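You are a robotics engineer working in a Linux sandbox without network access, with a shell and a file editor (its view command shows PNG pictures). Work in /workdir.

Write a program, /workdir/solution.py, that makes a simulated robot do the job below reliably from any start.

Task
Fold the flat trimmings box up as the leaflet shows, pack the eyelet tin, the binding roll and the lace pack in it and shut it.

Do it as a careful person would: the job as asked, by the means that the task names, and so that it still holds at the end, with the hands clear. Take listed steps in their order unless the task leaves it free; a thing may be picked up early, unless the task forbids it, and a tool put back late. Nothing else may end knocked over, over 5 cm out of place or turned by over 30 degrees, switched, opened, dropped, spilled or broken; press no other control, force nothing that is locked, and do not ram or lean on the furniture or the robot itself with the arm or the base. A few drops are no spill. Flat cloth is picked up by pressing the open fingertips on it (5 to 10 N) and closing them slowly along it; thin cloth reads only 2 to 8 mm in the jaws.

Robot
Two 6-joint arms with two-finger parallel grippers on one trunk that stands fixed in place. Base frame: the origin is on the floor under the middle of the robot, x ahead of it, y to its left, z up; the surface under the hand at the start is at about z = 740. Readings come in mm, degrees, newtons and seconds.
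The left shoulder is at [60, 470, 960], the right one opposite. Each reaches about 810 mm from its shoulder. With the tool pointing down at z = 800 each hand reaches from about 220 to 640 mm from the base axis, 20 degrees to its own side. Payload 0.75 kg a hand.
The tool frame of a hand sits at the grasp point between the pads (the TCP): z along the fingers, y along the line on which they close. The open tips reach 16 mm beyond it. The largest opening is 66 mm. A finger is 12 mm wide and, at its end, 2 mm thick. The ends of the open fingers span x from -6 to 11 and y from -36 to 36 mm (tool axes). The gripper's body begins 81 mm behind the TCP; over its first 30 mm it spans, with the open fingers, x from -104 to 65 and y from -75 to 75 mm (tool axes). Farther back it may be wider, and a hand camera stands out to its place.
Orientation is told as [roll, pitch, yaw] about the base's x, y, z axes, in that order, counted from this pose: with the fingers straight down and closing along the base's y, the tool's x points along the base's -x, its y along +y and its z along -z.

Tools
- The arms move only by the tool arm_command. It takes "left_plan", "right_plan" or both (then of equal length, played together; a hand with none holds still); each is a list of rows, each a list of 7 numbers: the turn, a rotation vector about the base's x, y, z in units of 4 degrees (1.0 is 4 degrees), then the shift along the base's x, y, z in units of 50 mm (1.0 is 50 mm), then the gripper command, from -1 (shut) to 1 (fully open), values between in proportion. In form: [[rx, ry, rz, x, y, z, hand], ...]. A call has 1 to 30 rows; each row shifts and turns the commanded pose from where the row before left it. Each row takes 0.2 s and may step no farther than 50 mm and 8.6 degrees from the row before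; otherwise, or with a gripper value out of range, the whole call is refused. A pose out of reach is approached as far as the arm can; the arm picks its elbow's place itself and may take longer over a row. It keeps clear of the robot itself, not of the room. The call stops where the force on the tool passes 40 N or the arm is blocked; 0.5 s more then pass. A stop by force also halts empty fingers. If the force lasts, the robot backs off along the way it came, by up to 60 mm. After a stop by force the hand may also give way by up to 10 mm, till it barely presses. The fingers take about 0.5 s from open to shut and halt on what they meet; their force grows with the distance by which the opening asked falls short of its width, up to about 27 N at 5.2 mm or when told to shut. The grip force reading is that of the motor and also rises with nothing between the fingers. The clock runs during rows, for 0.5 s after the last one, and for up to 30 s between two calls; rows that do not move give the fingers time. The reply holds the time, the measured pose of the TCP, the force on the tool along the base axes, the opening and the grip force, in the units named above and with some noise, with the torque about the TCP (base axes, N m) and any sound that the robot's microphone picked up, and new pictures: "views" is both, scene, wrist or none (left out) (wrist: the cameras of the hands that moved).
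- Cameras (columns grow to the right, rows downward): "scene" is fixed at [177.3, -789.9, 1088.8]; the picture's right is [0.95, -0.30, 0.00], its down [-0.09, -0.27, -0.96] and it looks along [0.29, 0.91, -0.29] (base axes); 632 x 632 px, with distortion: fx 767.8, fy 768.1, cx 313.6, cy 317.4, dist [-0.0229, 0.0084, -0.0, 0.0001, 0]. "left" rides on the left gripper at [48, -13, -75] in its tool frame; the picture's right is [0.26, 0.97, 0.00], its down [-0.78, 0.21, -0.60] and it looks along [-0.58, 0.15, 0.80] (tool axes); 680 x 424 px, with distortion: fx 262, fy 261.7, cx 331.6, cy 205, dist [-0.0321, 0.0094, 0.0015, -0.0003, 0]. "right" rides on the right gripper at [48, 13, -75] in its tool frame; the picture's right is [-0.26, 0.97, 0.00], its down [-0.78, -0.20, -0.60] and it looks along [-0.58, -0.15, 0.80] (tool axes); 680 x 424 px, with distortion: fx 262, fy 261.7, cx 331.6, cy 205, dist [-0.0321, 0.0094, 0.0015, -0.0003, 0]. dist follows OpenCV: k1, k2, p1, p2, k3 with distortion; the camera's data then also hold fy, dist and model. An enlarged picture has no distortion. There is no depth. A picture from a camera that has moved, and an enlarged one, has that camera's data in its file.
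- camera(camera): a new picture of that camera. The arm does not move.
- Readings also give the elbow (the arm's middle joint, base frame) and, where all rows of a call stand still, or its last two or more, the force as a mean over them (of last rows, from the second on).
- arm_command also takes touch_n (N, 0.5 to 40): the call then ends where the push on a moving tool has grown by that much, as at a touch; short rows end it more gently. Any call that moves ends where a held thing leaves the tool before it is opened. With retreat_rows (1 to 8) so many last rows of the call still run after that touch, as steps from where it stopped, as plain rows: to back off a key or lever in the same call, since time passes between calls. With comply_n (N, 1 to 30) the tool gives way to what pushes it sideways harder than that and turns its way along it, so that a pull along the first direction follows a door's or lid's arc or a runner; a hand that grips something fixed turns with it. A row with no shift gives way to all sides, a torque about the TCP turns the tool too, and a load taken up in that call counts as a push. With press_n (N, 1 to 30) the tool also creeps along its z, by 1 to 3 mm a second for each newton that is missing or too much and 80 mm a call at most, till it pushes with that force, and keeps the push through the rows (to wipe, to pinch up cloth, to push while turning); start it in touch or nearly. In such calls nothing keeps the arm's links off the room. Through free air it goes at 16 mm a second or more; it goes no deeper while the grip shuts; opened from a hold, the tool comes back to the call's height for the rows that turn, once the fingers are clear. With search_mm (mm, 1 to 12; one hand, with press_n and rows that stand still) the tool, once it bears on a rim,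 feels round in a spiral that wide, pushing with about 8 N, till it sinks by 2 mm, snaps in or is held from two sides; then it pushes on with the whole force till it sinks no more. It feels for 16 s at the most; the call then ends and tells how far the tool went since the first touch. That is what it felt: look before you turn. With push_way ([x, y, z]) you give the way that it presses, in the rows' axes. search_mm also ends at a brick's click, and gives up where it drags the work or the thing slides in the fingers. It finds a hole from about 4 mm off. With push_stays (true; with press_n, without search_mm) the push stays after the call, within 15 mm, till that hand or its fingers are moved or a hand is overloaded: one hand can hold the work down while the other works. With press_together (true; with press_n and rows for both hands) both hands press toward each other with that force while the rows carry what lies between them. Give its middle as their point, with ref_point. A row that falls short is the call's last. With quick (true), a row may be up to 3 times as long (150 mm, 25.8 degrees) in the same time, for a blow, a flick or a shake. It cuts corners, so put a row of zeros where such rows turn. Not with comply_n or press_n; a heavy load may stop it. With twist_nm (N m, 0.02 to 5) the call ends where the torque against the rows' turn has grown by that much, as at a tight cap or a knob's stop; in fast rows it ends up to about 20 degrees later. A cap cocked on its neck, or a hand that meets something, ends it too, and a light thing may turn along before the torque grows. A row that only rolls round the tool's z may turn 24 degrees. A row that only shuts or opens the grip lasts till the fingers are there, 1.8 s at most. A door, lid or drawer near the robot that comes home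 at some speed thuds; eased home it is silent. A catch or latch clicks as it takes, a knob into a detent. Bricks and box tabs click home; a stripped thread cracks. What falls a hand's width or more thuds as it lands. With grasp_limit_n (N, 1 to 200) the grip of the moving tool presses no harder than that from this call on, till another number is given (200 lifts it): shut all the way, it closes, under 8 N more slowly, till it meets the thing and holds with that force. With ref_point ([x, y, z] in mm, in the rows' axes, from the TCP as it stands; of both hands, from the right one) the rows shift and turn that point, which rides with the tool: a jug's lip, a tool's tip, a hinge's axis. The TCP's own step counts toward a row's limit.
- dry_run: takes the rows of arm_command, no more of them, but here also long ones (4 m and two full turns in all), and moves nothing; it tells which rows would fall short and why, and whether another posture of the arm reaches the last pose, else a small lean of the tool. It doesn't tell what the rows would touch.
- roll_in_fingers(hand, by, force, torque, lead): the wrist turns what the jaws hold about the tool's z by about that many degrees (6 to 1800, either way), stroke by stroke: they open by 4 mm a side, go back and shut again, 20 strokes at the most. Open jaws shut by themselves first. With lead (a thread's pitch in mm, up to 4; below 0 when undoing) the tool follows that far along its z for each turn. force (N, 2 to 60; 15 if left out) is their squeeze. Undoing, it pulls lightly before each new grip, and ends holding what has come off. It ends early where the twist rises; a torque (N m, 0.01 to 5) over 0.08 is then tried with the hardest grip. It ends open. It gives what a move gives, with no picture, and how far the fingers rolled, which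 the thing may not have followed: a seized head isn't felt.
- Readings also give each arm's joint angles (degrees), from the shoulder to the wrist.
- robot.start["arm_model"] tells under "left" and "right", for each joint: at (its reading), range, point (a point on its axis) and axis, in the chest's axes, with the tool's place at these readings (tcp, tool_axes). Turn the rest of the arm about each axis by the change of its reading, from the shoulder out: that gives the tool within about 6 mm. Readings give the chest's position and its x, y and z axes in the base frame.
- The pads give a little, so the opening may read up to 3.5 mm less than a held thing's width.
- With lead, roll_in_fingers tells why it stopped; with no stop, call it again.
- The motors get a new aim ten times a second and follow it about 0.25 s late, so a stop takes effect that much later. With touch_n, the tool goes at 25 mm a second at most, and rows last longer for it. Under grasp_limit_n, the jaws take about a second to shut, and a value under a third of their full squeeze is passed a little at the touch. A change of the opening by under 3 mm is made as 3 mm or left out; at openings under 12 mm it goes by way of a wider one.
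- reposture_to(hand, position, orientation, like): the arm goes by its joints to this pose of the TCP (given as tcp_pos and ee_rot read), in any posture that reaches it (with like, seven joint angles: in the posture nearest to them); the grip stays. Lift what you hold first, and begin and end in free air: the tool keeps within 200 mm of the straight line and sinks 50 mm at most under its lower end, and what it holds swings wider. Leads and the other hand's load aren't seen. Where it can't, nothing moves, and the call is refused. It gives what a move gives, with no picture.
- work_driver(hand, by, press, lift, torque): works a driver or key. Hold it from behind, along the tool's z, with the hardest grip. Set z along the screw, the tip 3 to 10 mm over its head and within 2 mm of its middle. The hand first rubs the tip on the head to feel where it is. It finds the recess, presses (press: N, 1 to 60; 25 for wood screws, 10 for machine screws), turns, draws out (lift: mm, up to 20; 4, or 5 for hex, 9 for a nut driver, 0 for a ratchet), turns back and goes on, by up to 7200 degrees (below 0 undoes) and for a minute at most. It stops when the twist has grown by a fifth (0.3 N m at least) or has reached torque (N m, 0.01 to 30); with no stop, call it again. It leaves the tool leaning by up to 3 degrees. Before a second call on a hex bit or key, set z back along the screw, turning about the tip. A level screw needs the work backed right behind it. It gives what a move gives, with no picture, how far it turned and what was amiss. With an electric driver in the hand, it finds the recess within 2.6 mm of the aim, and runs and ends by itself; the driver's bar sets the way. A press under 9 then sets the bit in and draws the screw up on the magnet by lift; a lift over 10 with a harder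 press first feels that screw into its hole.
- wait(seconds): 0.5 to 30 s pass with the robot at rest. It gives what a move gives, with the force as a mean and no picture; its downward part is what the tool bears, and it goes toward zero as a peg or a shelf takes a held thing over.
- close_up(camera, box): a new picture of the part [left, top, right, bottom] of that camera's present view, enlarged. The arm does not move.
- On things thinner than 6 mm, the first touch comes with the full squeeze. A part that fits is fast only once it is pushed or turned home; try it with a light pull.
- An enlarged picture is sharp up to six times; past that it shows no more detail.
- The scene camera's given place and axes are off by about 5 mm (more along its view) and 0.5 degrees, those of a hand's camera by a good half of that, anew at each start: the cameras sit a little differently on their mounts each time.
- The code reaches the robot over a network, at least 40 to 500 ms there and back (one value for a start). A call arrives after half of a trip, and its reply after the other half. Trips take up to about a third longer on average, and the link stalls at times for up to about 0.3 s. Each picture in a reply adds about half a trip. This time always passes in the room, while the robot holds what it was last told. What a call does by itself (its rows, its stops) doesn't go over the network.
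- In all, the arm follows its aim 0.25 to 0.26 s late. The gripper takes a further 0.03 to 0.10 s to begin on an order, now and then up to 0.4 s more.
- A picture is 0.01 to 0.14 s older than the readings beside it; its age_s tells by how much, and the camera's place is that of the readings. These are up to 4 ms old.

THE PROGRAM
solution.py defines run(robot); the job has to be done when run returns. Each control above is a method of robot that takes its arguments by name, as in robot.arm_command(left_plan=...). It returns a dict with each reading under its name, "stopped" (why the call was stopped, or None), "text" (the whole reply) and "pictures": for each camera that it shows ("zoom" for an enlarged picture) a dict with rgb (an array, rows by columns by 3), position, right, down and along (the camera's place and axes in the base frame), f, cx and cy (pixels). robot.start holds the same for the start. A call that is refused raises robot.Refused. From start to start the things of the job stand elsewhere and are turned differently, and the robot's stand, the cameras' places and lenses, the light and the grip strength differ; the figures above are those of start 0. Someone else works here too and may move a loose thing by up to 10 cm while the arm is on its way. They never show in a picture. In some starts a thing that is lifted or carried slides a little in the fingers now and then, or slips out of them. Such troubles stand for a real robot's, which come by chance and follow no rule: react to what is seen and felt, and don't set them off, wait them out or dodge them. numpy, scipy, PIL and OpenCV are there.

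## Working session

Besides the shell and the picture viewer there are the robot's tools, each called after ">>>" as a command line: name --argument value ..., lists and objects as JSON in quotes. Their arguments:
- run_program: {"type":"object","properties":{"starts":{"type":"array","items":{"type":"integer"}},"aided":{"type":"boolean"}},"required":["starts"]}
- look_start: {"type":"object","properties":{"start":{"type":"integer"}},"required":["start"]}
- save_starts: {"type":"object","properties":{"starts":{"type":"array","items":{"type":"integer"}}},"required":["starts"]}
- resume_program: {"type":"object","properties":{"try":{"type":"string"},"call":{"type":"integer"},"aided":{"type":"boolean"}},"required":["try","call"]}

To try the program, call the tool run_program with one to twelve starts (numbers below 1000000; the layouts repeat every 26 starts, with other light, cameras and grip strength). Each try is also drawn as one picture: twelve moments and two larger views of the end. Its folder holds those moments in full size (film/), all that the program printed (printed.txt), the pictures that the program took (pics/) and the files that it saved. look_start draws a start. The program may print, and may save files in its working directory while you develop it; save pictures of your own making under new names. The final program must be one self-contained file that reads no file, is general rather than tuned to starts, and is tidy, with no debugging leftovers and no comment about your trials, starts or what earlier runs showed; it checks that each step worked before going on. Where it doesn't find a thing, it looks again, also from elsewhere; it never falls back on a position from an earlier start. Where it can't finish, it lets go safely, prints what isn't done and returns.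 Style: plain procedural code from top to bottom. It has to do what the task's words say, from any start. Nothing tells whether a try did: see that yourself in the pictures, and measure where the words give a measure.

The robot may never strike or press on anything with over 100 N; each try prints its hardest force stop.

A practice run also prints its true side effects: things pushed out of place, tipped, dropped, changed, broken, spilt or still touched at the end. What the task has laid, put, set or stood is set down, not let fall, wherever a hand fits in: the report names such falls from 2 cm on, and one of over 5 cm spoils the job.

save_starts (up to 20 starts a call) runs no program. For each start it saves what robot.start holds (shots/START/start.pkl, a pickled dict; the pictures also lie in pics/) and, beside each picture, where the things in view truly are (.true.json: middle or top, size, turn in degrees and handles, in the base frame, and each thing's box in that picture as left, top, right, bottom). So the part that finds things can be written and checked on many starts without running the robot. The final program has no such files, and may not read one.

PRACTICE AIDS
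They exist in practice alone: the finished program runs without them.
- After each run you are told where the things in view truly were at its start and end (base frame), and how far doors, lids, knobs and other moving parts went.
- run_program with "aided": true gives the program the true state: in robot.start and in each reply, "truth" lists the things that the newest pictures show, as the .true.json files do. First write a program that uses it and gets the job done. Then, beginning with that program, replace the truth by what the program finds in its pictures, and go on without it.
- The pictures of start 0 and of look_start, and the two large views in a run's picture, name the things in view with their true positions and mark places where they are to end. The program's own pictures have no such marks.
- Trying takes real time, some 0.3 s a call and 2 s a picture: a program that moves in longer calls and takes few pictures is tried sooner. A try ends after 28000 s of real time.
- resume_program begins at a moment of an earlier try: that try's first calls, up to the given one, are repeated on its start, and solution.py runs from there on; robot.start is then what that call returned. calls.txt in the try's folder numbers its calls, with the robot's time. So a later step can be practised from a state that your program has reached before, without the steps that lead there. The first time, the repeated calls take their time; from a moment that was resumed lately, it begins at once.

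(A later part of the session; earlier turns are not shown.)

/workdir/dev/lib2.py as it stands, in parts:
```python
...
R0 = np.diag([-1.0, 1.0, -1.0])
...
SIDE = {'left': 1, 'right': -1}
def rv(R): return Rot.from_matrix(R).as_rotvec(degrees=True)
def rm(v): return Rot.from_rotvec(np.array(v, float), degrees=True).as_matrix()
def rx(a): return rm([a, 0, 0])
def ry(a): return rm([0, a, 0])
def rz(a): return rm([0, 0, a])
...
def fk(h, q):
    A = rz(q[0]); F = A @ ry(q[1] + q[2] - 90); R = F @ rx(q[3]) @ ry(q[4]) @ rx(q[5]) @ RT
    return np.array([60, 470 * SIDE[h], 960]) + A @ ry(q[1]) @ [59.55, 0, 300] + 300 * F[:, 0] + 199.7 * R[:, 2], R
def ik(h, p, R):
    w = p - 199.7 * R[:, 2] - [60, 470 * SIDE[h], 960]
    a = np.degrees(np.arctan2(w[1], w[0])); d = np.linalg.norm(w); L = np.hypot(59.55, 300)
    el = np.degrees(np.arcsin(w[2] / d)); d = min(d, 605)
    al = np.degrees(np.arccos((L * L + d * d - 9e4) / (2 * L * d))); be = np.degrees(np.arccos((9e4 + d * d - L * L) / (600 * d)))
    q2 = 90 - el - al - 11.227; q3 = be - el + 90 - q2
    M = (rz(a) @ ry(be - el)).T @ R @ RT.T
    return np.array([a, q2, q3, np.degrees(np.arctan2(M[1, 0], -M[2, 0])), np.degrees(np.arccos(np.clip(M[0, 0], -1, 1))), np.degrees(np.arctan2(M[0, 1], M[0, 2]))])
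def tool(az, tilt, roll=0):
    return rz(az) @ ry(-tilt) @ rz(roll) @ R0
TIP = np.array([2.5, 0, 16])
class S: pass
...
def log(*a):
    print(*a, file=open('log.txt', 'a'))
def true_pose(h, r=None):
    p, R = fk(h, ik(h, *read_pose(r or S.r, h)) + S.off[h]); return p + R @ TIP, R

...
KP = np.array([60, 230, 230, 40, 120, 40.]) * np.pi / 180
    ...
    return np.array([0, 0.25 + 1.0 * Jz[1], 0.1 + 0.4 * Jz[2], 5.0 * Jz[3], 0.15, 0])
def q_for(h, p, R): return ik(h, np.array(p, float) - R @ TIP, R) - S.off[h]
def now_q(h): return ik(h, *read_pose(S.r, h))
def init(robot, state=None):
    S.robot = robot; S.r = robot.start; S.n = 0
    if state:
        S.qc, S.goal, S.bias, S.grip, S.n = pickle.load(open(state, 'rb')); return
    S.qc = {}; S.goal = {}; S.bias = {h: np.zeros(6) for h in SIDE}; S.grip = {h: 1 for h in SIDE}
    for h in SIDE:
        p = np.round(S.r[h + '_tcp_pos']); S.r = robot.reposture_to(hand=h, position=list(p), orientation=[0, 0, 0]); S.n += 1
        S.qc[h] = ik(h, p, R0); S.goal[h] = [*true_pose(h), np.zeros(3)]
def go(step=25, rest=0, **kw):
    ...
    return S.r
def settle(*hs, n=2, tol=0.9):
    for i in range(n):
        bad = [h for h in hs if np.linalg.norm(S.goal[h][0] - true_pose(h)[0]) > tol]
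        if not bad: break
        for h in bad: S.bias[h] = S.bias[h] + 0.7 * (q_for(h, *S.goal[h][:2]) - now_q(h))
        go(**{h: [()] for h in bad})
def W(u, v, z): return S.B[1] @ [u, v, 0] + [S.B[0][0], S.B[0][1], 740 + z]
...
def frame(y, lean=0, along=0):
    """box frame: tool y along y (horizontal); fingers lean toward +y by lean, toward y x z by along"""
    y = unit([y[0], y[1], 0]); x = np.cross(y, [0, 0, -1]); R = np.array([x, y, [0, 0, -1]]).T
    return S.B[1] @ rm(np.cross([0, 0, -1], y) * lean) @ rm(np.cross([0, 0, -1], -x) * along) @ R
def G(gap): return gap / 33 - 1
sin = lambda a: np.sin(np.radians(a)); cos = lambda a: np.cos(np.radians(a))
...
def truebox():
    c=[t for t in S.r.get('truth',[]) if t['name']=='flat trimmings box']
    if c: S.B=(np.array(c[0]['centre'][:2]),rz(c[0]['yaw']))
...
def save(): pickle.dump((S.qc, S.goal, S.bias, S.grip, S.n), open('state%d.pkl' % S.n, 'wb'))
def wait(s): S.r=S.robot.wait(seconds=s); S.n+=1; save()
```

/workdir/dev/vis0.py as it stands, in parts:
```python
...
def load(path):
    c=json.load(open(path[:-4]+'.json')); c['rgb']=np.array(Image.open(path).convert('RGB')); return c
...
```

```bash
cd /workdir/dev; cat > t7.py <<'E'
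exec(open('lib2.py').read())
np.set_printoptions(precision=2)
def gfeat(h,q):
    A = rz(q[0]); F = A @ ry(q[1] + q[2] - 90); G_ = F @ rx(q[3]); p, R = fk(h, q)
    sh = np.array([60, 470 * SIDE[h], 960]); el = sh + A @ ry(q[1]) @ [59.55, 0, 300]; wr = el + 300 * F[:, 0]
    ax=[A[:, 2], A[:, 1], A[:, 1], F[:, 0], G_[:, 1], R[:, 2]]; o=[sh, sh, el, wr, wr, wr]
    pts=[(sh+A@ry(q[1])@[20,0,210],1),(el+170*F[:,0],2),(wr+80*R[:,2]-10*R[:,0],5)]
    return np.array([[np.cross((c-o[j])/1000,[0,0,-9.81])@ax[j] if j<=l else 0 for c,l in pts] for j in range(6)]),ax,o,p
for run in ('022_start15','022_start2'):
  D=pickle.load(open('../runs/%s/id.pkl'%run,'rb'))
  for h in SIDE:
    d=[x for x in D if x['h']==h]; E=np.array([x['qc']-x['q'] for x in d]); dq=np.array([x['q']-x['q0'] for x in d]); Gf=[gfeat(h,x['q']) for x in d]
    tau=np.array([[np.cross((g[3]-o)/1000,x['F'])@a+np.array(x['T'])@a for a,o in zip(g[1],g[2])] for x,g in zip(d,Gf)])
    g=np.array([x[0]@[0.8,0.6,1.0] for x in Gf])
    print(run,h,len(d))
    for j in range(6):
        m=abs(dq[:,j])>0.2; s=np.sign(dq[m,j]); gj=g[m,j]
        X=np.stack([s*0+1,gj,s,s*abs(gj)],1) if j else np.stack([s*0+1,s],1)
        c=np.linalg.lstsq(X,E[m,j],rcond=None)[0]; r=E[m,j]-X@c
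        X2=np.stack([E[:,j]*0+1,g[:,j],E[:,j]],1); c2=np.linalg.lstsq(X2,tau[:,j],rcond=None)[0]
        print('  j',j,m.sum(),'c,g,s,s|g|',c,'rms %.3f max %.2f'%(r.std(),abs(r).max()),'| tau: c,g,kp(Nm/deg)',c2,'rms %.2f'%(tau[:,j]-X2@c2).std(),'g %.1f..%.1f'%(g[:,j].min(),g[:,j].max()))
E
python3 t7.py
```

```text
022_start15 left 66
  j 0 49 c,g,s,s|g| [0.05 0.12] rms 0.121 max 0.30 | tau: c,g,kp(Nm/deg) [ 0.05  0.   -0.45] rms 0.58 g 0.0..0.0
  j 1 39 c,g,s,s|g| [-0.08 -0.12  0.1   0.09] rms 0.162 max 0.40 | tau: c,g,kp(Nm/deg) [-0.15 -0.07 -1.23] rms 0.89 g 4.1..7.8
  j 2 53 c,g,s,s|g| [-0.2  -0.06  0.58 -0.07] rms 0.230 max 0.61 | tau: c,g,kp(Nm/deg) [-0.53 -0.32 -4.14] rms 1.27 g 1.6..3.7
  j 3 55 c,g,s,s|g| [-0.03 -0.62  0.15 -0.22] rms 0.239 max 0.68 | tau: c,g,kp(Nm/deg) [-0.    0.27  0.1 ] rms 0.29 g -0.3..0.3
  j 4 56 c,g,s,s|g| [-0.04 -0.32  0.22 -0.16] rms 0.223 max 0.65 | tau: c,g,kp(Nm/deg) [-0.21  0.27 -0.24] rms 1.36 g -0.6..0.4
  j 5 59 c,g,s,s|g| [ 0.08 -1.89  0.09  1.16] rms 0.308 max 1.13 | tau: c,g,kp(Nm/deg) [ 0.01 -0.31 -0.04] rms 0.06 g -0.1..0.1
022_start15 right 66
  j 0 48 c,g,s,s|g| [-0.02  0.1 ] rms 0.178 max 0.44 | tau: c,g,kp(Nm/deg) [ 0.1   0.   -0.82] rms 0.57 g 0.0..0.0
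  j 1 39 c,g,s,s|g| [-0.15 -0.11  0.12  0.09] rms 0.159 max 0.39 | tau: c,g,kp(Nm/deg) [-0.16 -0.07 -1.22] rms 0.79 g 4.6..7.4
  j 2 54 c,g,s,s|g| [ 0.47 -0.29  0.43 -0.04] rms 0.209 max 0.52 | tau: c,g,kp(Nm/deg) [ 1.32 -1.05 -4.43] rms 1.32 g 2.6..3.3
  j 3 58 c,g,s,s|g| [ 0.01 -0.57  0.13  0.14] rms 0.176 max 0.54 | tau: c,g,kp(Nm/deg) [-0.01 -0.02 -0.29] rms 0.28 g -0.3..0.3
  j 4 56 c,g,s,s|g| [ 0.02 -0.37  0.14  0.2 ] rms 0.199 max 0.39 | tau: c,g,kp(Nm/deg) [-0.29  0.28  0.9 ] rms 1.27 g -0.4..0.2
  j 5 55 c,g,s,s|g| [-0.04 -1.3   0.04 -0.32] rms 0.268 max 0.82 | tau: c,g,kp(Nm/deg) [ 0.01  0.17 -0.02] rms 0.07 g -0.0..0.1
022_start2 left 132
  j 0 103 c,g,s,s|g| [-0.07  0.08] rms 0.099 max 0.27 | tau: c,g,kp(Nm/deg) [-0.12  0.   -1.11] rms 0.52 g 0.0..0.0
  j 1 75 c,g,s,s|g| [-0.26 -0.1   0.2   0.08] rms 0.106 max 0.33 | tau: c,g,kp(Nm/deg) [-0.17 -0.07 -1.21] rms 0.85 g 3.8..9.1
  j 2 99 c,g,s,s|g| [ 0.14 -0.16  0.4  -0.02] rms 0.174 max 0.44 | tau: c,g,kp(Nm/deg) [ 0.29 -0.66 -4.72] rms 1.06 g 2.4..3.7
  j 3 118 c,g,s,s|g| [-0.03 -0.54  0.24 -0.34] rms 0.274 max 1.11 | tau: c,g,kp(Nm/deg) [ 0.01  0.16 -0.18] rms 0.26 g -0.3..0.3
  j 4 101 c,g,s,s|g| [-0.04 -0.52  0.22  0.16] rms 0.219 max 0.48 | tau: c,g,kp(Nm/deg) [-0.15  0.78  0.42] rms 1.26 g -0.4..0.2
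  j 5 116 c,g,s,s|g| [-0.18 -2.71  0.2  -3.37] rms 0.305 max 1.19 | tau: c,g,kp(Nm/deg) [ 0.   -0.08 -0.  ] rms 0.07 g -0.0..0.1
022_start2 right 132
  j 0 108 c,g,s,s|g| [0.08 0.12] rms 0.115 max 0.41 | tau: c,g,kp(Nm/deg) [ 0.08  0.   -0.55] rms 0.59 g 0.0..0.0
  j 1 84 c,g,s,s|g| [ 0.14 -0.15  0.14  0.08] rms 0.137 max 0.58 | tau: c,g,kp(Nm/deg) [-0.5  -0.01 -1.53] rms 0.98 g 3.8..7.6
  j 2 91 c,g,s,s|g| [-0.06 -0.12  0.51 -0.02] rms 0.151 max 0.35 | tau: c,g,kp(Nm/deg) [ 0.61 -0.88 -5.01] rms 1.04 g 2.2..3.5
  j 3 118 c,g,s,s|g| [ 0.05 -0.83  0.23 -0.19] rms 0.308 max 1.50 | tau: c,g,kp(Nm/deg) [-0.02  0.05 -0.19] rms 0.34 g -0.3..0.4
  j 4 111 c,g,s,s|g| [-0.06 -0.45  0.19 -0.06] rms 0.178 max 0.43 | tau: c,g,kp(Nm/deg) [-0.19 -0.61 -0.05] rms 1.25 g -0.4..0.3
  j 5 109 c,g,s,s|g| [ 0.06 -3.89  0.19 -2.08] rms 0.374 max 1.61 | tau: c,g,kp(Nm/deg) [ 0.01 -0.32  0.01] rms 0.06 g -0.1..0.1
```

```bash
cd /workdir/dev; cat > t8.py <<'E'
exec(open('t7.py').read().split('for run in')[0])
import sys
D=pickle.load(open('../runs/022_start2/id.pkl','rb'))
d=[x for x in D if x['h']=='right']
for x in d[:42]:
    print(x['n'],x['rest'],'q',np.round(x['q']).astype(int),'dc',np.clip(x['qc']-x['qc0'],-9,9),'E',x['qc']-x['q'],'rd',x['qr']-x['q'])
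E
python3 t8.py | cut -c1-190
```

```text
12 0 q [ 55  25 106 -28  75 115] dc [ 1.62  2.06  9.   -9.   -1.75  9.  ] E [ 0.14 -0.08 -0.02 -0.42  0.06  0.35] rd [ 0.01  0.01  0.03  0.05 -0.04 -0.06]
1 0 q [ 56  26 106 -27  75 116] dc [ 0.99  0.22 -0.36  1.16 -0.69  1.17] E [ 0.23 -0.31 -0.49 -0.08 -0.21  0.54] rd [ 0.01  0.05  0.01  0.03 -0.03 -0.04]
1 0 q [ 56  25 106 -29  75 117] dc [-0.41 -1.74 -0.05 -2.42  0.99  0.29] E [-0.05 -1.58 -0.56 -0.45  0.23  0.19] rd [-0.06  0.01 -0.1   0.08  0.02 -0.08]
1 0 q [ 55  25 107 -29  76 117] dc [-0.84  1.29  1.88  0.62  0.08 -0.59] E [-0.04 -0.27  0.08 -0.04  0.16 -0.24] rd [-0.01  0.04  0.05 -0.03 -0.02 -0.02]
1 2 q [ 55  26 107 -28  75 116] dc [ 0.5   0.48 -0.64  0.35 -0.93  0.09] E [ 0.18 -0.35 -0.54 -0.13 -0.38  0.06] rd [ 0.01 -0.12  0.08  0.03 -0.13 -0.11]
1 0 q [ 56  26 107 -29  74 117] dc [ 0.65 -0.53  0.43 -1.15 -0.36  0.35] E [ 0.27 -0.83 -0.19 -0.4   0.    0.22] rd [ 0.05  0.03  0.    0.11  0.01 -0.1 ]
20 0 q [ 20   8 124  15  35  59] dc [-9. -9.  9.  9. -9. -9.] E [-0.02 -1.36  0.13  0.24 -0.4  -0.43] rd [-0.03 -0.07  0.06  0.09 -0.01 -0.1 ]
1 0 q [ 21   7 124  16  35  58] dc [ 1.   -0.77 -1.03  1.46  1.19 -1.47] E [ 0.02 -1.25 -1.02  0.49  0.18 -0.54] rd [-0.08  0.01 -0.05  0.18  0.08 -0.24]
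1 0 q [ 19   7 124  15  35  58] dc [-1.75  0.32 -0.05 -2.37  0.11  0.86] E [ 0.03 -0.97 -0.95 -0.56  0.15  0.4 ] rd [-0.03 -0.03 -0.03  0.1   0.04 -0.06]
1 0 q [ 21   7 124  15  35  60] dc [ 1.6  -0.47  1.35  1.32 -0.65  1.94] E [ 0.22 -1.28 -0.07 -0.02 -0.02  0.23] rd [-0.04  0.03 -0.    0.13  0.02 -0.17]
1 2 q [ 19   9 125  15  34  60] dc [-1.64  2.41  0.95 -0.88 -1.23 -0.19] E [-0.02 -0.1  -0.09 -0.29 -0.06  0.14] rd [-0.04 -0.01 -0.07  0.14  0.11 -0.17]
1 0 q [ 20   9 125  15  35  58] dc [ 1.13 -0.92 -1.45 -0.51  1.78 -0.71] E [ 0.5  -1.09 -0.9  -0.56  0.02  0.53] rd [-0.05 -0.08  0.08  0.08  0.01 -0.07]
25 0 q [ 45   8 139 -88  31 125] dc [ 9.    0.37  9.   -9.   -4.1   9.  ] E [ 0.14 -0.46  0.01 -0.2  -0.01 -0.1 ] rd [ 0.02 -0.01 -0.05  0.19 -0.02 -0.22]
1 0 q [ 45   8 140 -89  30 125] dc [-0.71 -0.62  1.45 -0.34 -1.05 -1.03] E [-0.23 -1.06  0.11 -0.05 -0.22 -0.36] rd [ 0.06  0.01  0.    0.08  0.03 -0.15]
1 0 q [ 45   8 139 -89  31 124] dc [ 0.08 -0.68 -1.81 -0.73  1.26  0.05] E [ 0.15 -1.05 -0.79 -0.21  0.41  0.27] rd [-0.04 -0.1   0.02  0.14 -0.1  -0.27]
1 0 q [ 45   9 139 -87  31 123] dc [-0.17  2.59  0.63  2.04  0.08 -0.26] E [ 0.24  0.15 -0.11 -0.13  0.43  0.5 ] rd [ 0.02  0.01 -0.04  0.09 -0.05 -0.07]
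1 2 q [ 45   8 139 -88  30 126] dc [ 0.98 -2.09  0.27 -0.23 -1.64  2.76] E [ 0.6  -1.13  0.06  0.09  0.36  0.33] rd [ 0.01 -0.08  0.06  0.13  0.01 -0.2 ]
2 0 q [ 45   9 140 -88  31 125] dc [-0.9   1.84  0.91  0.24  1.05 -2.56] E [-0.04 -0.12 -0.03  0.38  0.17 -0.88] rd [-0.03 -0.02 -0.03  0.08 -0.03 -0.15]
22 0 q [ 42  18 123 -54  46  92] dc [-3.36  8.96 -9.    9.    9.   -9.  ] E [-0.11 -0.09 -0.96  0.22  0.46 -0.32] rd [ 0.05 -0.04 -0.04  0.02 -0.04 -0.03]
1 0 q [ 42  19 122 -53  46  91] dc [ 1.05  1.2  -0.6  -0.65 -0.97  0.79] E [ 0.18 -0.26 -0.48 -0.62 -0.4   0.76] rd [-0.01  0.08  0.04 -0.07 -0.03  0.06]
1 0 q [ 41  19 123 -53  47  90] dc [-1.98 -0.73  0.85  1.54  1.84 -2.04] E [-0.04 -1.11  0.04  0.35  0.35 -0.3 ] rd [-0.05 -0.04  0.01  0.16 -0.02 -0.26]
1 0 q [ 41  19 124 -52  48  91] dc [ 0.43 -0.2   1.25  0.68  0.63  0.92] E [ 0.22 -1.26  0.23  0.    0.29  0.23] rd [-0.01  0.01  0.05  0.04 -0.01 -0.05]
1 2 q [ 41  18 124 -52  47  92] dc [ 0.06 -1.12 -0.84 -0.67 -1.19  1.45] E [ 0.17 -1.31 -0.65 -0.29 -0.05  0.21] rd [-0.03 -0.02  0.01  0.01 -0.05 -0.13]
1 0 q [ 41  20 123 -54  46  92] dc [ 0.12  2.43 -0.93 -2.39 -0.98 -0.16] E [ 0.16 -0.13 -0.79 -0.4  -0.06  0.17] rd [-0.05 -0.06 -0.01 -0.01  0.01 -0.  ]
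31 0 q [ 33  25  99  20  71 -90] dc [-8.65  5.14 -9.    9.    9.   -9.  ] E [ 0.06 -0.38 -0.75  0.28  0.09 -0.14] rd [-0.01 -0.05 -0.02 -0.06  0.01 -0.1 ]
1 0 q [ 32  25  98  21  71 -91] dc [-0.22 -0.81 -1.2   1.3   0.61 -0.9 ] E [-0.08 -1.18 -0.7   0.45  0.07 -0.25] rd [-0.02  0.05 -0.07 -0.09  0.08  0.09]
1 0 q [ 32  25  98  21  70 -89] dc [-0.16 -0.41  0.75 -0.54 -2.03  2.  ] E [-0.03 -1.59  0.1   0.   -0.22  0.1 ] rd [-0.02 -0.04 -0.02 -0.1   0.02  0.05]
1 0 q [ 33  25  98  21  70 -90] dc [ 0.69  1.53  0.24  0.58  0.34 -0.84] E [ 0.21 -0.22  0.21  0.4   0.03 -0.27] rd [ 0.04 -0.01 -0.05 -0.08  0.02  0.  ]
1 2 q [ 33  25  99  20  70 -90] dc [ 0.66 -1.64  0.6  -1.62  0.4  -0.93] E [ 0.21 -1.71  0.07  0.04  0.02 -0.26] rd [-0.03  0.05 -0.1  -0.12  0.01 -0.06]
1 0 q [ 32  25  99  21  70 -91] dc [-1.91  1.56 -1.02  1.06  0.06 -0.19] E [ 0.05 -0.24 -0.79  0.32  0.08 -0.25] rd [ 0.03  0.05 -0.03 -0.1   0.02 -0.06]
15 0 q [ 35  17 128  89  17 -76] dc [ 3.65 -8.86  9.    9.   -9.    9.  ] E [ 0.29 -1.47  0.   -0.01 -0.24  0.58] rd [-0.08 -0.02 -0.06 -0.33  0.03  0.22]
1 0 q [ 35  17 127  88  18 -74] dc [ 0.31 -0.47 -1.15 -0.87  1.07  0.42] E [ 0.3  -1.37 -0.93  0.3   0.14 -0.36] rd [ 0.02  0.06  0.06  0.15 -0.05 -0.13]
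1 0 q [ 36  16 127  89  16 -77] dc [ 0.56 -1.09  0.81 -0.67 -2.58 -0.9 ] E [ 0.44 -1.57 -0.13 -1.15 -0.46  1.42] rd [ 0.01 -0.05 -0.06 -0.22  0.02  0.15]
1 0 q [ 34  16 127  88  16 -77] dc [-1.9   0.68 -0.49  0.08  1.13 -0.65] E [-0.07 -0.86 -0.61 -0.61  0.35  0.41] rd [-0.01 -0.01 -0.04 -0.45  0.    0.39]
1 2 q [ 34  17 127  90  18 -75] dc [ 0.09  1.89  0.58  2.86  1.48 -0.02] E [-0.01 -0.24 -0.03  1.02  0.25 -1.12] rd [-0.04  0.02 -0.05 -0.09  0.12 -0.11]
1 0 q [ 35  17 127  89  18 -76] dc [ 1.32 -0.65 -0.31 -1.63  0.31 -0.04] E [ 0.15 -0.91 -0.38 -0.16  0.12 -0.03] rd [ 0.   -0.01  0.01 -0.24 -0.02  0.21]
36 0 q [ 47   3 147 -95  26 137] dc [ 9.   -9.    9.   -9.    8.17  9.  ] E [ 0.41 -0.88  0.14 -0.41  0.46  0.63] rd [ 0.04 -0.03 -0.06  0.35 -0.05 -0.37]
1 0 q [ 47   3 146 -94  27 137] dc [-0.47  0.48 -1.59  1.16  1.26 -0.58] E [ 0.04 -0.39 -0.73 -0.16  0.36  0.43] rd [-0.06 -0.02 -0.04  0.04 -0.01 -0.08]
1 0 q [ 47   3 147 -95  27 138] dc [-0.12  1.04  2.67 -1.58  0.1   1.32] E [ 0.12  0.01  0.29 -0.45  0.31  0.44] rd [ 0.05 -0.06  0.01  0.03 -0.07 -0.1 ]
1 0 q [ 47   2 146 -94  25 137] dc [ 0.28 -2.15 -2.3   1.84 -2.56 -1.47] E [ 0.15 -1.06 -0.85  0.38 -0.32 -0.43] rd [-0.    0.02 -0.03  0.22 -0.03 -0.29]
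1 2 q [ 47   3 147 -95  25 139] dc [-0.12  1.39  1.94 -1.65  0.16  1.67] E [ 0.16 -0.09  0.22 -0.13  0.29  0.1 ] rd [ 0.03  0.    0.    0.06  0.02 -0.13]
1 0 q [ 48   2 146 -95  25 138] dc [ 0.95 -1.97 -2.28  0.88  0.14 -0.2 ] E [ 0.21 -1.2  -0.61 -0.09  0.11  0.26] rd [ 0.02 -0.05  0.06  0.21 -0.11 -0.27]
```

```bash
cd /workdir/dev; cat > e15.py <<'E'
def run(robot):
    np.set_printoptions(precision=2)
    S.r=robot.reposture_to(hand='right',position=[400,-170,860],orientation=[0,0,0]); qc=ik('right',np.array([400,-170,860.]),R0)
    c=np.array([400,-170,860.])
    def st(d,n=1,rest=0):
        nonlocal c
        S.r=robot.arm_command(right_plan=[[0,0,0]+[x/50/n for x in d]+[1]]*n+[[0]*6+[1]]*rest); c=c+d
        log(d,n,rest,S.r['time_s'],np.array(S.r['right_tcp_pos'])-c,S.r['right_ee_rot'],ik('right',c,R0)-now_q('right'))
    for i in range(5): st([0,0,0])
    for i in range(3): st([0,0,20]); st([0,0,-20])
    for i in range(2): st([0,0,20],4,3); st([0,0,-20],4,3)
    for i in range(3): st([-14,14,0]); st([14,-14,0])
    for i in range(6): st([-0.7,0.7,0])
    for i in range(3): S.r=robot.wait(seconds=1); log(np.array(S.r['right_tcp_pos'])-c,S.r['right_ee_rot'])
    log(S.r['text'])
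E
cat lib2.py e15.py > ../solution.py
```

```text
(no output)
```

>>> run_program --starts '[15]' --aided true

```text
start 15: the program ran to its end; ended at 37 s after 31 calls; force stops 0; side effects: none; picture: runs/023_start15/film.png
truly, at the start (base frame, mm): flat trimmings box middle [474.0, -16.0, 741.0], turned -10.0 degrees; eyelet tin middle [379.0, 342.0, 748.0], turned -113.0 degrees; flat trimmings box inside top [475.0, -15.0, 743.0], turned -10.0 degrees; binding roll middle [629.0, 287.0, 748.0], turned 77.0 degrees; lace pack middle [426.0, -299.0, 748.0], turned 54.0 degrees; flat trimmings box lid flap middle [517.0, 238.0, 741.0], turned to 0.0 degrees (shut 90.0, open 0.0); flat trimmings box left lid wing middle [402.0, 177.0, 741.0], turned to 0.0 degrees (shut 90.0, open 0.0); flat trimmings box left front ear middle [348.0, -89.0, 741.0], turned to -0.0 degrees (shut 90.0, open 0.0); flat trimmings box lid middle [504.0, 158.0, 741.0], turned to 0.0 degrees (shut 90.0, open 0.0); flat trimmings box left side middle [363.0, 2.0, 741.0], turned to 0.0 degrees (shut 90.0, open 0.0); flat trimmings box front wall middle [459.0, -106.0, 741.0], turned to -0.0 degrees (shut 90.0, open 0.0); flat trimmings box wall top middle [455.0, -130.0, 741.0], turned to -0.0 degrees (shut 90.0, open 0.0); flat trimmings box inner wall middle [451.0, -154.0, 741.0], turned to 0.0 degrees (shut 90.0, open 0.0); flat trimmings box left back ear middle [378.0, 91.0, 741.0], turned to 0.0 degrees (shut 90.0, open 0.0); flat trimmings box back wall middle [489.0, 73.0, 741.0], turned to -0.0 degrees (shut 90.0, open 0.0); flat trimmings box right lid wing middle [606.0, 143.0, 741.0], turned to 0.0 degrees (shut 90.0, open 0.0)
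truly, at the end (base frame, mm): flat trimmings box middle [474.0, -16.0, 741.0], turned -10.0 degrees; eyelet tin middle [379.0, 342.0, 748.0], turned -113.0 degrees; flat trimmings box inside top [475.0, -15.0, 743.0], turned -10.0 degrees; binding roll middle [629.0, 287.0, 748.0], turned 77.0 degrees; lace pack middle [426.0, -299.0, 748.0], turned 54.0 degrees; flat trimmings box inner wall middle [451.0, -154.0, 741.0], turned to 0.0 degrees (shut 90.0, open 0.0); flat trimmings box wall top middle [455.0, -130.0, 741.0], turned to -0.0 degrees (shut 90.0, open 0.0); flat trimmings box front wall middle [459.0, -106.0, 741.0], turned to -0.0 degrees (shut 90.0, open 0.0); flat trimmings box left front ear middle [348.0, -89.0, 741.0], turned to -0.0 degrees (shut 90.0, open 0.0); flat trimmings box left side middle [363.0, 2.0, 741.0], turned to 0.0 degrees (shut 90.0, open 0.0); flat trimmings box right front ear middle [570.0, -127.0, 741.0], turned to -0.0 degrees (shut 90.0, open 0.0); flat trimmings box right side middle [586.0, -35.0, 741.0], turned to 0.0 degrees (shut 90.0, open 0.0); flat trimmings box lid flap middle [517.0, 238.0, 741.0], turned to 0.0 degrees (shut 90.0, open 0.0); flat trimmings box left lid wing middle [402.0, 177.0, 741.0], turned to 0.0 degrees (shut 90.0, open 0.0); flat trimmings box left back ear middle [378.0, 91.0, 741.0], turned to 0.0 degrees (shut 90.0, open 0.0); flat trimmings box back wall middle [489.0, 73.0, 741.0], turned to -0.0 degrees (shut 90.0, open 0.0)
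truly, parts that move: flat trimmings box lid flap turns from 90 (shut) to 0 (open) degrees: 0 at the start, 0 to 0 on the way, 0 at the end; flat trimmings box left lid wing turns from 90 (shut) to 0 (open) degrees: 0 at the start, 0 to 0 on the way, 0 at the end; flat trimmings box left front ear turns from 90 (shut) to 0 (open) degrees: -0 at the start, -0 to -0 on the way, -0 at the end; flat trimmings box lid turns from 90 (shut) to 0 (open) degrees: 0 at the start, 0 to 0 on the way, 0 at the end; flat trimmings box left side turns from 90 (shut) to 0 (open) degrees: 0 at the start, 0 to 0 on the way, 0 at the end; flat trimmings box front wall turns from 90 (shut) to 0 (open) degrees: -0 at the start, -0 to -0 on the way, -0 at the end; flat trimmings box wall top turns from 90 (shut) to 0 (open) degrees: -0 at the start, -0 to -0 on the way, -0 at the end; flat trimmings box inner wall turns from 90 (shut) to 0 (open) degrees: 0 at the start, 0 to 0 on the way, 0 at the end
```

```bash
cd /workdir; cat $(ls -d runs/* | tail -1)/log.txt
```

```text
[0, 0, 0] 1 0 2.5 [-1.6 -0.9 -3.3] [-0.3, 0.5, -0.1] [-0.   -0.33 -0.15 -0.12 -0.09 -0.04]
[0, 0, 0] 1 0 3.4 [-1.6 -1.2 -3.2] [-0.4, 0.5, -0.1] [-0.01 -0.33 -0.13 -0.04 -0.18 -0.09]
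[0, 0, 0] 1 0 4.4 [-1.7 -1.3 -3.4] [-0.4, 0.6, -0.1] [ 0.02 -0.37 -0.11 -0.11 -0.24 -0.02]
[0, 0, 0] 1 0 5.4 [-1.7 -1.3 -3.6] [-0.4, 0.6, -0.1] [ 0.02 -0.39 -0.12 -0.11 -0.21 -0.02]
[0, 0, 0] 1 0 6.4 [-1.8 -1.4 -3.7] [-0.4, 0.6, -0.1] [ 0.03 -0.37 -0.17 -0.11 -0.17 -0.02]
[0, 0, 20] 1 0 7.3 [ -6.7  -4.7 -19.3] [-1.6, 1.9, 0.0] [-0.09 -1.74 -1.21 -0.07  0.47 -0.03]
[0, 0, -20] 1 0 8.4 [-2.6 -1.1 -1.6] [-0.3, 0.5, 0.0] [-0.07 -0.03 -0.3  -0.12 -0.25 -0.01]
[0, 0, 20] 1 0 9.3 [ -5.6  -4.  -17.2] [-1.5, 1.9, 0.0] [-0.03 -1.73 -0.77 -0.15  0.09  0.06]
[0, 0, -20] 1 0 10.3 [-1.3  0.  -2.1] [-0.3, 0.5, 0.0] [-0.06 -0.36  0.16 -0.12 -0.37 -0.  ]
[0, 0, 20] 1 0 11.2 [ -4.8  -2.8 -18.2] [-1.5, 1.9, 0.0] [-0.08 -2.06 -0.43 -0.15  0.07  0.01]
[0, 0, -20] 1 0 12.2 [-3.2 -1.6 -5.4] [-0.4, 0.6, 0.0] [-0.07 -0.33 -0.61 -0.11  0.23 -0.02]
[0, 0, 20] 4 3 14.3 [ -5.5  -3.8 -18.5] [-1.6, 1.9, 0.0] [-0.07 -1.92 -0.73 -0.07  0.17 -0.02]
[0, 0, -20] 4 3 16.5 [-1.7 -0.2 -2.2] [-0.3, 0.4, 0.0] [-0.11 -0.25 -0.04 -0.05 -0.2  -0.08]
[0, 0, 20] 4 3 18.6 [ -5.5  -3.7 -18. ] [-1.5, 1.9, 0.0] [-0.05 -1.85 -0.74 -0.15  0.18  0.04]
[0, 0, -20] 4 3 20.8 [-1.3  0.  -2.6] [-0.3, 0.4, 0.0] [-0.09 -0.36  0.06 -0.05 -0.19 -0.07]
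[-14, 14, 0] 1 0 21.7 [-0.7 -2.1 -4.5] [-0.5, 0.7, 0.2] [ 0.18 -0.58  0.01 -0.14 -0.28  0.45]
[14, -14, 0] 1 0 22.7 [-1.7 -2.5 -4.6] [-0.5, 0.7, -0.2] [ 0.13 -0.43 -0.27 -0.1  -0.16 -0.01]
[-14, 14, 0] 1 0 23.6 [-1.7 -2.5 -5.1] [-0.6, 0.8, 0.3] [ 0.13 -0.55 -0.17 -0.13 -0.27  0.5 ]
[14, -14, 0] 1 0 24.5 [-2.7 -2.7 -5.3] [-0.6, 0.8, -0.2] [ 0.07 -0.43 -0.42 -0.09 -0.15 -0.09]
[-14, 14, 0] 1 0 25.4 [-1.7 -2.5 -5.3] [-0.6, 0.8, 0.2] [ 0.13 -0.57 -0.18 -0.13 -0.24  0.4 ]
[14, -14, 0] 1 0 26.5 [-3.1 -2.8 -5.2] [-0.6, 0.9, -0.2] [ 0.07 -0.4  -0.45 -0.17 -0.22 -0.04]
[-0.7, 0.7, 0] 1 0 27.4 [-2.7 -3.4 -5.1] [-0.7, 0.9, -0.1] [ 0.13 -0.41 -0.41 -0.08 -0.32  0.07]
[-0.7, 0.7, 0] 1 0 28.3 [-2.2 -3.7 -5.1] [-0.7, 0.9, -0.1] [ 0.2  -0.44 -0.36 -0.08 -0.34  0.14]
[-0.7, 0.7, 0] 1 0 29.2 [-2.7 -2.7 -5.3] [-0.7, 0.9, 0.0] [ 0.06 -0.51 -0.28 -0.09 -0.34  0.11]
[-0.7, 0.7, 0] 1 0 30.2 [-2.2 -3.  -5.3] [-0.7, 0.9, 0.0] [ 0.13 -0.54 -0.24 -0.09 -0.36  0.18]
[-0.7, 0.7, 0] 1 0 31.1 [-1.7 -3.7 -5.3] [-0.7, 0.9, 0.0] [ 0.24 -0.52 -0.26 -0.09 -0.35  0.29]
[-0.7, 0.7, 0] 1 0 32.0 [-1.5 -2.7 -5.4] [-0.5, 0.7, 0.0] [ 0.17 -0.5  -0.32 -0.11 -0.04  0.22]
[-1.5 -2.6 -5.5] [-0.5, 0.7, 0.1]
[-1.6 -2.6 -5.7] [-0.5, 0.8, 0.1]
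[-1.7 -2.6 -5.9] [-0.5, 0.8, 0.1]
time_s: 37.2
left_tcp_pos: [432.6, 276.4, 995.2]
left_ee_rot: [0.5, 0.7, -0.2]
left_wrist_force: [0.1, 0.0, -0.2]
left_mean force: [0.08, 0.15, 0.22]
left_torque: [-0.03, 0.04, 0.0]
left_finger_gap: 66.0
left_gripper_force: 0.1
left_joint angles: [27.5, 13.2, 0.0, 85.2, -0.1, 82.6, 27.3]
left_elbow: [172.1, 411.9, 1239.0]
right_tcp_pos: [394.1, -168.4, 854.1]
right_ee_rot: [-0.5, 0.8, 0.1]
right_wrist_force: [0.4, -0.9, 2.2]
right_mean force: [-0.64, -0.97, 2.45]
right_torque: [-0.13, 0.14, 0.03]
right_finger_gap: 66.0
right_gripper_force: 0.0
right_joint angles: [42.0, 27.4, 0.0, 91.5, 0.2, 62.0, 41.8]
right_elbow: [202.1, -342.0, 1198.8]
chest position: [-0.1, 0.0, 959.9]
chest axes: [[1.0, 0.0, 0.0], [0.0, 1.0, 0.0], [0.0, 0.0, 1.0]]
```

```bash
cd /workdir/dev; python3 - <<'E'
s=open('lib2.py').read()
a=s.index('PLAY = '); b=s.index('def q_for')
s=s[:a]+'''KP = np.array([55, 250, 250, 40, 90, 40.]) * np.pi / 180
QLO = np.array([-170, -100, 0, -175, 8, -174.]); QHI = np.array([170, 69, 175, 175, 125, 174.])
def arm(h, q):
    A = rz(q[0]); F = A @ ry(q[1] + q[2] - 90); G = F @ rx(q[3]); p, R = fk(h, q)
    sh = np.array([60, 470 * SIDE[h], 960]); el = sh + A @ ry(q[1]) @ [59.55, 0, 300]; wr = el + 300 * F[:, 0]
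    ax = np.array([A[:, 2], A[:, 1], A[:, 1], F[:, 0], G[:, 1], R[:, 2]]); o = np.array([sh, sh, el, wr, wr, wr])
    lever = lambda c: np.cross(ax, c - o) / 1000
    g = -9.81 * (0.8 * lever(sh + A @ ry(q[1]) @ [20, 0, 210])[:, 2] * [0, 1, 0, 0, 0, 0] + 0.6 * lever(el + 170 * F[:, 0])[:, 2] * [0, 1, 1, 0, 0, 0] + lever(wr + 80 * R[:, 2] - 10 * R[:, 0])[:, 2])
    return lever(p + R @ TIP), ax, g * [0, 0.125, 0.125, 0.6, 0.45, 1.0], np.array([0.1, 0.15 + 0.083 * abs(g[1]), 0.43, 0.17, 0.2, 0.15])
'''+s[b:]
a=s.index('def go('); b=s.index('def settle')
s=s[:a]+'''def go(step=25, rest=0, turn=6, **kw):
    paths = {h: kw.pop(h) for h in SIDE if h in kw}
    m = len(next(iter(paths.values()))); rows = {h: [] for h in paths}
    qm = {h: now_q(h) for h in paths}; sg = {}
    for h in paths:
        J, ax, sag, play = arm(h, qm[h]); f = S.goal[h][2]
        sg[h] = np.clip((S.qc[h] - S.bias[h] + sag - qm[h] - (J @ f[:3] + ax @ f[3:]) / KP) / play, -1, 1)
    for i in range(m):
        seg = {}
        for h, path in paths.items():
            p, R, g, F = (tuple(path[i]) + (None,) * 4)[:4]; p0, Ra, F0 = S.goal[h]
            seg[h] = (p0, Ra, F0, p0 if p is None else np.array(p, float), Ra if R is None else R, S.grip[h] if g is None else g, F0 if F is None else np.r_[F, np.zeros(6 - len(F))])
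        n = max(1, *[int(np.ceil(max(np.linalg.norm(p - p0) / step, np.linalg.norm(rv(R @ Ra.T)) / turn, np.linalg.norm(F - F0) / 6))) for p0, Ra, F0, p, R, g, F in seg.values()])
        for k in range(1, n + 1):
            C = {}
            for h, (p0, Ra, F0, p, R, g, F) in seg.items():
                pk, Rk = p0 + (p - p0) * k / n, rm(rv(R @ Ra.T) * k / n) @ Ra
                q = q_for(h, pk, Rk); f = F0 + (F - F0) * k / n
                J, ax, sag, play = arm(h, q)
                sg[h] = np.clip(sg[h] + (q - qm[h]) / 0.12, -1, 1); qm[h] = q
                C[h] = c = q - sag + play * sg[h] + (J @ f[:3] + ax @ f[3:]) / KP + S.bias[h]
                if (c < QLO).any() or (c > QHI).any() or np.linalg.norm(fk(h, q + S.off[h])[0] + Rk @ TIP - pk) > 0.5: raise RuntimeError('limit %s %s %s' % (h, c, pk))
            P = {h: (fk(h, S.qc[h]), fk(h, C[h])) for h in C}
            d = {h: np.r_[rv(b[1] @ a[1].T) / 4, (b[0] - a[0]) / 50] for h, (a, b) in P.items()}
            parts = max(int(max(np.linalg.norm(x[:3]) / 2.1, np.linalg.norm(x[3:]) / 0.98)) + 1 for x in d.values())
            for h in C: rows[h] += [list(d[h] / parts) + [seg[h][5]]] * parts; S.qc[h] = C[h]
        for h, (p0, Ra, F0, p, R, g, F) in seg.items(): S.goal[h] = [p, R, F]; S.grip[h] = g
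    for h in rows: rows[h] += [[0] * 6 + [S.grip[h]]] * rest
    N = len(rows[h]); views = kw.pop('views', 'none')
    for i in range(0, N, 30):
        S.r = S.robot.arm_command(views=views if i + 30 >= N else 'none', **{h + '_plan': [[float(x) for x in q] for q in v[i:i + 30]] for h, v in rows.items()}, **kw)
        S.n += 1
        for k in S.r:
            if 'reach' in k or 'short' in k or 'clear' in k: log('REACH', k, S.r[k])
        if S.r['stopped']:
            log('STOP', S.r['stopped'])
            for h in paths: S.qc[h] = now_q(h); S.goal[h] = [*true_pose(h), np.zeros(6)]
            break
    save()
    return S.r
'''+s[b:]
s=s.replace("S.goal[h] = [*true_pose(h), np.zeros(3)]","S.goal[h] = [*true_pose(h), np.zeros(6)]")
s=s.replace("pickle.load(open(state, 'rb')); return","pickle.load(open(state, 'rb'))\n        for h in SIDE: S.goal[h][2] = np.r_[S.goal[h][2], 0, 0, 0][:6]\n        return")
open('lib3.py','w').write(s)
E
cat > e16.py <<'E'
def run(robot):
    init(robot,'/workdir/runs/021_start15/state82.pkl')
    S.B=(np.array([495,-11.]),rz(-7))
    go(right=[(W(-140,-10,25),None),(W(-150,-30,60),None)])
    RL=tool(-70,30,0)
    go(left=[(W(40,40,100),RL,G(60))]); go(left=[(W(40,40,14),RL)]); go(left=[(W(40,40,2.9),RL),(None,None,None,[0,0,-20])],step=4,views='scene'); sh('hold','left'); truebox()
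    R=frame([-1,0],-42,0)
    def arc(a,r=32,f=1,off=3): 
        F=f*(3+a*0.06)
        return W(-91.5-r*cos(a)-off*sin(a),-40,1.45+r*sin(a)-off*cos(a)),R,-1,S.B[1]@[F*sin(a),0,F*cos(a)]
    go(right=[(W(-150,-40,20),R,-1),(W(-135,-40,10),R,-1)]); go(right=[arc(35,f=0)],step=6,views='scene'); sh('in')
    last=35
    for top in (60,90,120,145,165,178):
        go(right=[arc(a) for a in list(range(last,top,10))+[top]],step=6,views='scene'); sh(top); truebox()
        if top==145: wait(25); go(right=[()],views='scene'); sh('waited')
        last=max(35,int(top*0.4))
        go(right=[arc(a,f=max(0,(a-top/2)/(top/2))) for a in list(range(top,last,-10))+[last]],step=6,views='scene'); sh('back'); truebox()
    wait(25); go(right=[()],views='scene'); sh('waited')
E
cat lib3.py e16.py > ../solution.py; sed -n 80,84p ../runs/021_start15/calls.txt
```

```text
80 163.0 s arm_command
81 165.9 s arm_command
82 167.3 s arm_command
83 168.8 s arm_command
84 171.1 s arm_command
```

>>> resume_program --try "021_start15" --call 82 --aided true

```text
start 15: the program ran to its end; ended at 266 s after 22 calls; force stops 0; side effects: trim box is still touched; picture: runs/024_start15/film.png
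truly, at the start (base frame, mm): flat trimmings box middle [474.0, -16.0, 741.0], turned -10.0 degrees; eyelet tin middle [379.0, 342.0, 748.0], turned -113.0 degrees; flat trimmings box inside top [475.0, -15.0, 743.0], turned -10.0 degrees; binding roll middle [629.0, 287.0, 748.0], turned 77.0 degrees; lace pack middle [426.0, -299.0, 748.0], turned 54.0 degrees; flat trimmings box lid flap middle [517.0, 238.0, 741.0], turned to 0.0 degrees (shut 90.0, open 0.0); flat trimmings box left lid wing middle [402.0, 177.0, 741.0], turned to 0.0 degrees (shut 90.0, open 0.0); flat trimmings box left front ear middle [348.0, -89.0, 741.0], turned to -0.0 degrees (shut 90.0, open 0.0); flat trimmings box lid middle [504.0, 158.0, 741.0], turned to 0.0 degrees (shut 90.0, open 0.0); flat trimmings box left side middle [363.0, 2.0, 741.0], turned to 0.0 degrees (shut 90.0, open 0.0); flat trimmings box front wall middle [459.0, -106.0, 741.0], turned to -0.0 degrees (shut 90.0, open 0.0); flat trimmings box wall top middle [455.0, -130.0, 741.0], turned to -0.0 degrees (shut 90.0, open 0.0); flat trimmings box inner wall middle [451.0, -154.0, 741.0], turned to 0.0 degrees (shut 90.0, open 0.0); flat trimmings box left back ear middle [378.0, 91.0, 741.0], turned to 0.0 degrees (shut 90.0, open 0.0); flat trimmings box back wall middle [489.0, 73.0, 741.0], turned to -0.0 degrees (shut 90.0, open 0.0); flat trimmings box right lid wing middle [606.0, 143.0, 741.0], turned to 0.0 degrees (shut 90.0, open 0.0)
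truly, at the end (base frame, mm): flat trimmings box middle [497.0, -12.0, 741.0], turned -6.0 degrees; eyelet tin middle [379.0, 342.0, 748.0], turned -113.0 degrees; flat trimmings box inside top [497.0, -11.0, 743.0], turned -6.0 degrees; binding roll middle [629.0, 287.0, 748.0], turned 77.0 degrees; lace pack middle [426.0, -299.0, 748.0], turned 54.0 degrees; flat trimmings box left side middle [389.0, -1.0, 755.0], turned to 38.9 degrees (shut 90.0, open 0.0); flat trimmings box back wall middle [506.0, 78.0, 741.0], turned to 0.2 degrees (shut 90.0, open 0.0); flat trimmings box left front ear middle [379.0, -93.0, 755.0], turned to 0.0 degrees (shut 90.0, open 0.0); flat trimmings box right back ear middle [618.0, 65.0, 742.0], turned to 0.9 degrees (shut 90.0, open 0.0); flat trimmings box right side middle [609.0, -25.0, 742.0], turned to 0.4 degrees (shut 90.0, open 0.0); flat trimmings box left back ear middle [399.0, 89.0, 755.0], turned to 0.9 degrees (shut 90.0, open 0.0); flat trimmings box front wall middle [487.0, -103.0, 742.0], turned to 0.2 degrees (shut 90.0, open 0.0); flat trimmings box lid middle [516.0, 163.0, 742.0], turned to -0.1 degrees (shut 90.0, open 0.0); flat trimmings box wall top middle [484.0, -127.0, 742.0], turned to -0.0 degrees (shut 90.0, open 0.0); flat trimmings box right lid wing middle [618.0, 154.0, 742.0], turned to 0.1 degrees (shut 90.0, open 0.0); flat trimmings box right front ear middle [599.0, -117.0, 742.0], turned to 0.3 degrees (shut 90.0, open 0.0)
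truly, parts that move: flat trimmings box lid flap turns from 90 (shut) to 0 (open) degrees: 0 at the start, 0 to 0 on the way, -0 at the end; flat trimmings box left lid wing turns from 90 (shut) to 0 (open) degrees: 0 at the start, 0 to 0.1 on the way, 0.1 at the end; flat trimmings box left front ear turns from 90 (shut) to 0 (open) degrees: -0 at the start, -0 to -0 on the way, 0 at the end; flat trimmings box lid turns from 90 (shut) to 0 (open) degrees: 0 at the start, -0.1 to 0 on the way, -0.1 at the end; flat trimmings box left side turns from 90 (shut) to 0 (open) degrees: 0 at the start, 0 to 82.4 on the way, 38.9 at the end; flat trimmings box front wall turns from 90 (shut) to 0 (open) degrees: -0 at the start, -0 to 0.4 on the way, 0.2 at the end; flat trimmings box wall top turns from 90 (shut) to 0 (open) degrees: -0 at the start, -0 to -0 on the way, -0 at the end; flat trimmings box inner wall turns from 90 (shut) to 0 (open) degrees: 0 at the start, 0 to 0 on the way, -0 at the end
```

```bash
cd /workdir; cat $(ls -d runs/* | tail -1)/log.txt
```

```text
86 hold l +y [68.5 51.5  4.5] -y [14.  25.4  4.3] err [ 1.6 -1.7  1.5] g 60.4 0.1 Fz 23.7 ls=38.1 rbe=1.0 lbe=1.0 [496. -12. 741.  -6.   0.]
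88 in r +y [-123.2  -38.2   19.7] -y [-123.2  -38.2   19.7] err [-3.7  1.8  2.3] g 0.0 16.1 Fz -7.6 ls=41.0 rbe=1.0 lbe=1.0 [496. -12. 741.  -6.   0.]
89 60 r +y [-99.3 -39.4  36.4] -y [-99.3 -39.4  36.4] err [10.9 -0.4  8.7] g 0.0 16.1 Fz -9.4 ls=82.4 rbe=1.0 lbe=1.0 [496. -13. 741.  -6.   0.]
90 back r +y [-118.8  -39.    22.9] -y [-118.8  -39.    22.9] err [0.7 1.  5.6] g 0.0 16.4 Fz 4.3 ls=48.5 rbe=1.0 lbe=1.0 [496. -13. 741.  -6.   0.]
91 90 r +y [-59.6 -56.1  44.3] -y [-59.6 -56.1  44.3] err [ 34.9 -16.1  10.8] g 0.0 15.5 Fz -0.8 ls=52.0 rbe=1.0 lbe=1.0 [496. -13. 741.  -6.   0.]
92 back r +y [-117.   -39.6   22.2] -y [-117.   -39.6   22.2] err [2.2 0.4 4.4] g 0.0 15.9 Fz 4.4 ls=34.8 rbe=1.0 lbe=1.0 [496. -13. 741.  -6.   0.]
93 120 r +y [-44.8 -63.1  29.9] -y [-44.8 -63.1  29.9] err [ 33.3 -23.1  -0.8] g 0.0 15.7 Fz 3.5 ls=38.8 rbe=1.0 lbe=1.0 [496. -13. 741.  -6.   0.]
94 back r +y [-115.5  -39.3   27.8] -y [-115.5  -39.3   27.8] err [-0.4  0.7  4.6] g 0.0 16.1 Fz 3.1 ls=38.8 rbe=1.0 lbe=1.0 [496. -13. 741.  -6.   0.]
95 145 r +y [-44.5 -61.3  14.8] -y [-44.5 -61.3  14.8] err [ 22.5 -21.3  -7.4] g 0.0 16.5 Fz 4.7 ls=38.8 rbe=1.0 lbe=1.0 [496. -13. 741.  -6.   0.]
97 waited r +y [-44.8 -62.7  11.7] -y [-44.8 -62.7  11.7] err [ 22.2 -22.7 -10.5] g 0.0 15.7 Fz -8.1 ls=38.9 lbe=1.0 [496. -13. 741.  -6.   0.]
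98 back r +y [-111.2  -39.8   30. ] -y [-111.2  -39.8   30. ] err [-0.2  0.2  3. ] g 0.0 15.7 Fz 3.7 ls=38.9 lbe=1.0 [496. -13. 741.  -6.   0.]
99 165 r +y [-47.8 -56.4   2.1] -y [-47.8 -56.4   2.1] err [ 13.5 -16.4 -10.5] g 0.0 15.6 Fz 11.8 ls=38.9 lbe=1.0 [496. -13. 741.  -6.   0.]
100 back r +y [-107.3  -39.4   31.1] -y [-107.3  -39.4   31.1] err [-0.   0.6  1.6] g 0.0 16.0 Fz -5.6 ls=38.9 lbe=1.0 [496. -13. 741.  -6.   0.]
101 178 r +y [-50.4 -58.7   1.9] -y [-50.4 -58.7   1.9] err [ 10.2 -18.6  -3.7] g 0.0 15.6 Fz 21.1 ls=38.9 lbe=1.0 [497. -13. 741.  -6.   0.]
102 back r +y [-105.   -39.2   35.4] -y [-105.   -39.2   35.4] err [-0.4  1.8  4.7] g 0.0 15.8 Fz -6.2 ls=38.9 lbe=1.0 [497. -12. 741.  -6.   0.]
104 waited r +y [-105.6  -38.9   35.7] -y [-105.6  -38.9   35.7] err [-1.   2.1  5. ] g 0.0 15.5 Fz 3.8 ls=38.9 [497. -12. 741.  -6.   0.]
```

```bash
cd /workdir/dev; cat > e16.py <<'E'
def run(robot):
    init(robot,'/workdir/runs/024_start15/state88.pkl')
    S.B=(np.array([496,-12.]),rz(-6))
    R=frame([-1,0],-42,0)
    def arc(a,r=30,f=1,off=3): 
        F=f*(0.8+a*0.02)
        return W(-91.5-r*cos(a)-off*sin(a),-40,1.45+r*sin(a)-off*cos(a)),R,-1,S.B[1]@[F*sin(a),0,F*cos(a)]
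    last=35
    for top in (60,90,120,145,165,180):
        go(right=[arc(a) for a in list(range(last,top,10))+[top]],step=6,views='scene'); sh(top); truebox()
        if top==145: wait(25); go(right=[()],views='scene'); sh('waited')
        last=max(30,int(top*0.35))
        go(right=[arc(a,f=max(0,(a-top/2)/(top/2))) for a in list(range(top,last,-10))+[last]],step=6,views='scene'); sh('back'); truebox()
    wait(25); go(right=[()],views='scene'); sh('waited')
E
cat lib3.py e16.py > ../solution.py
```

```text
(no output)
```

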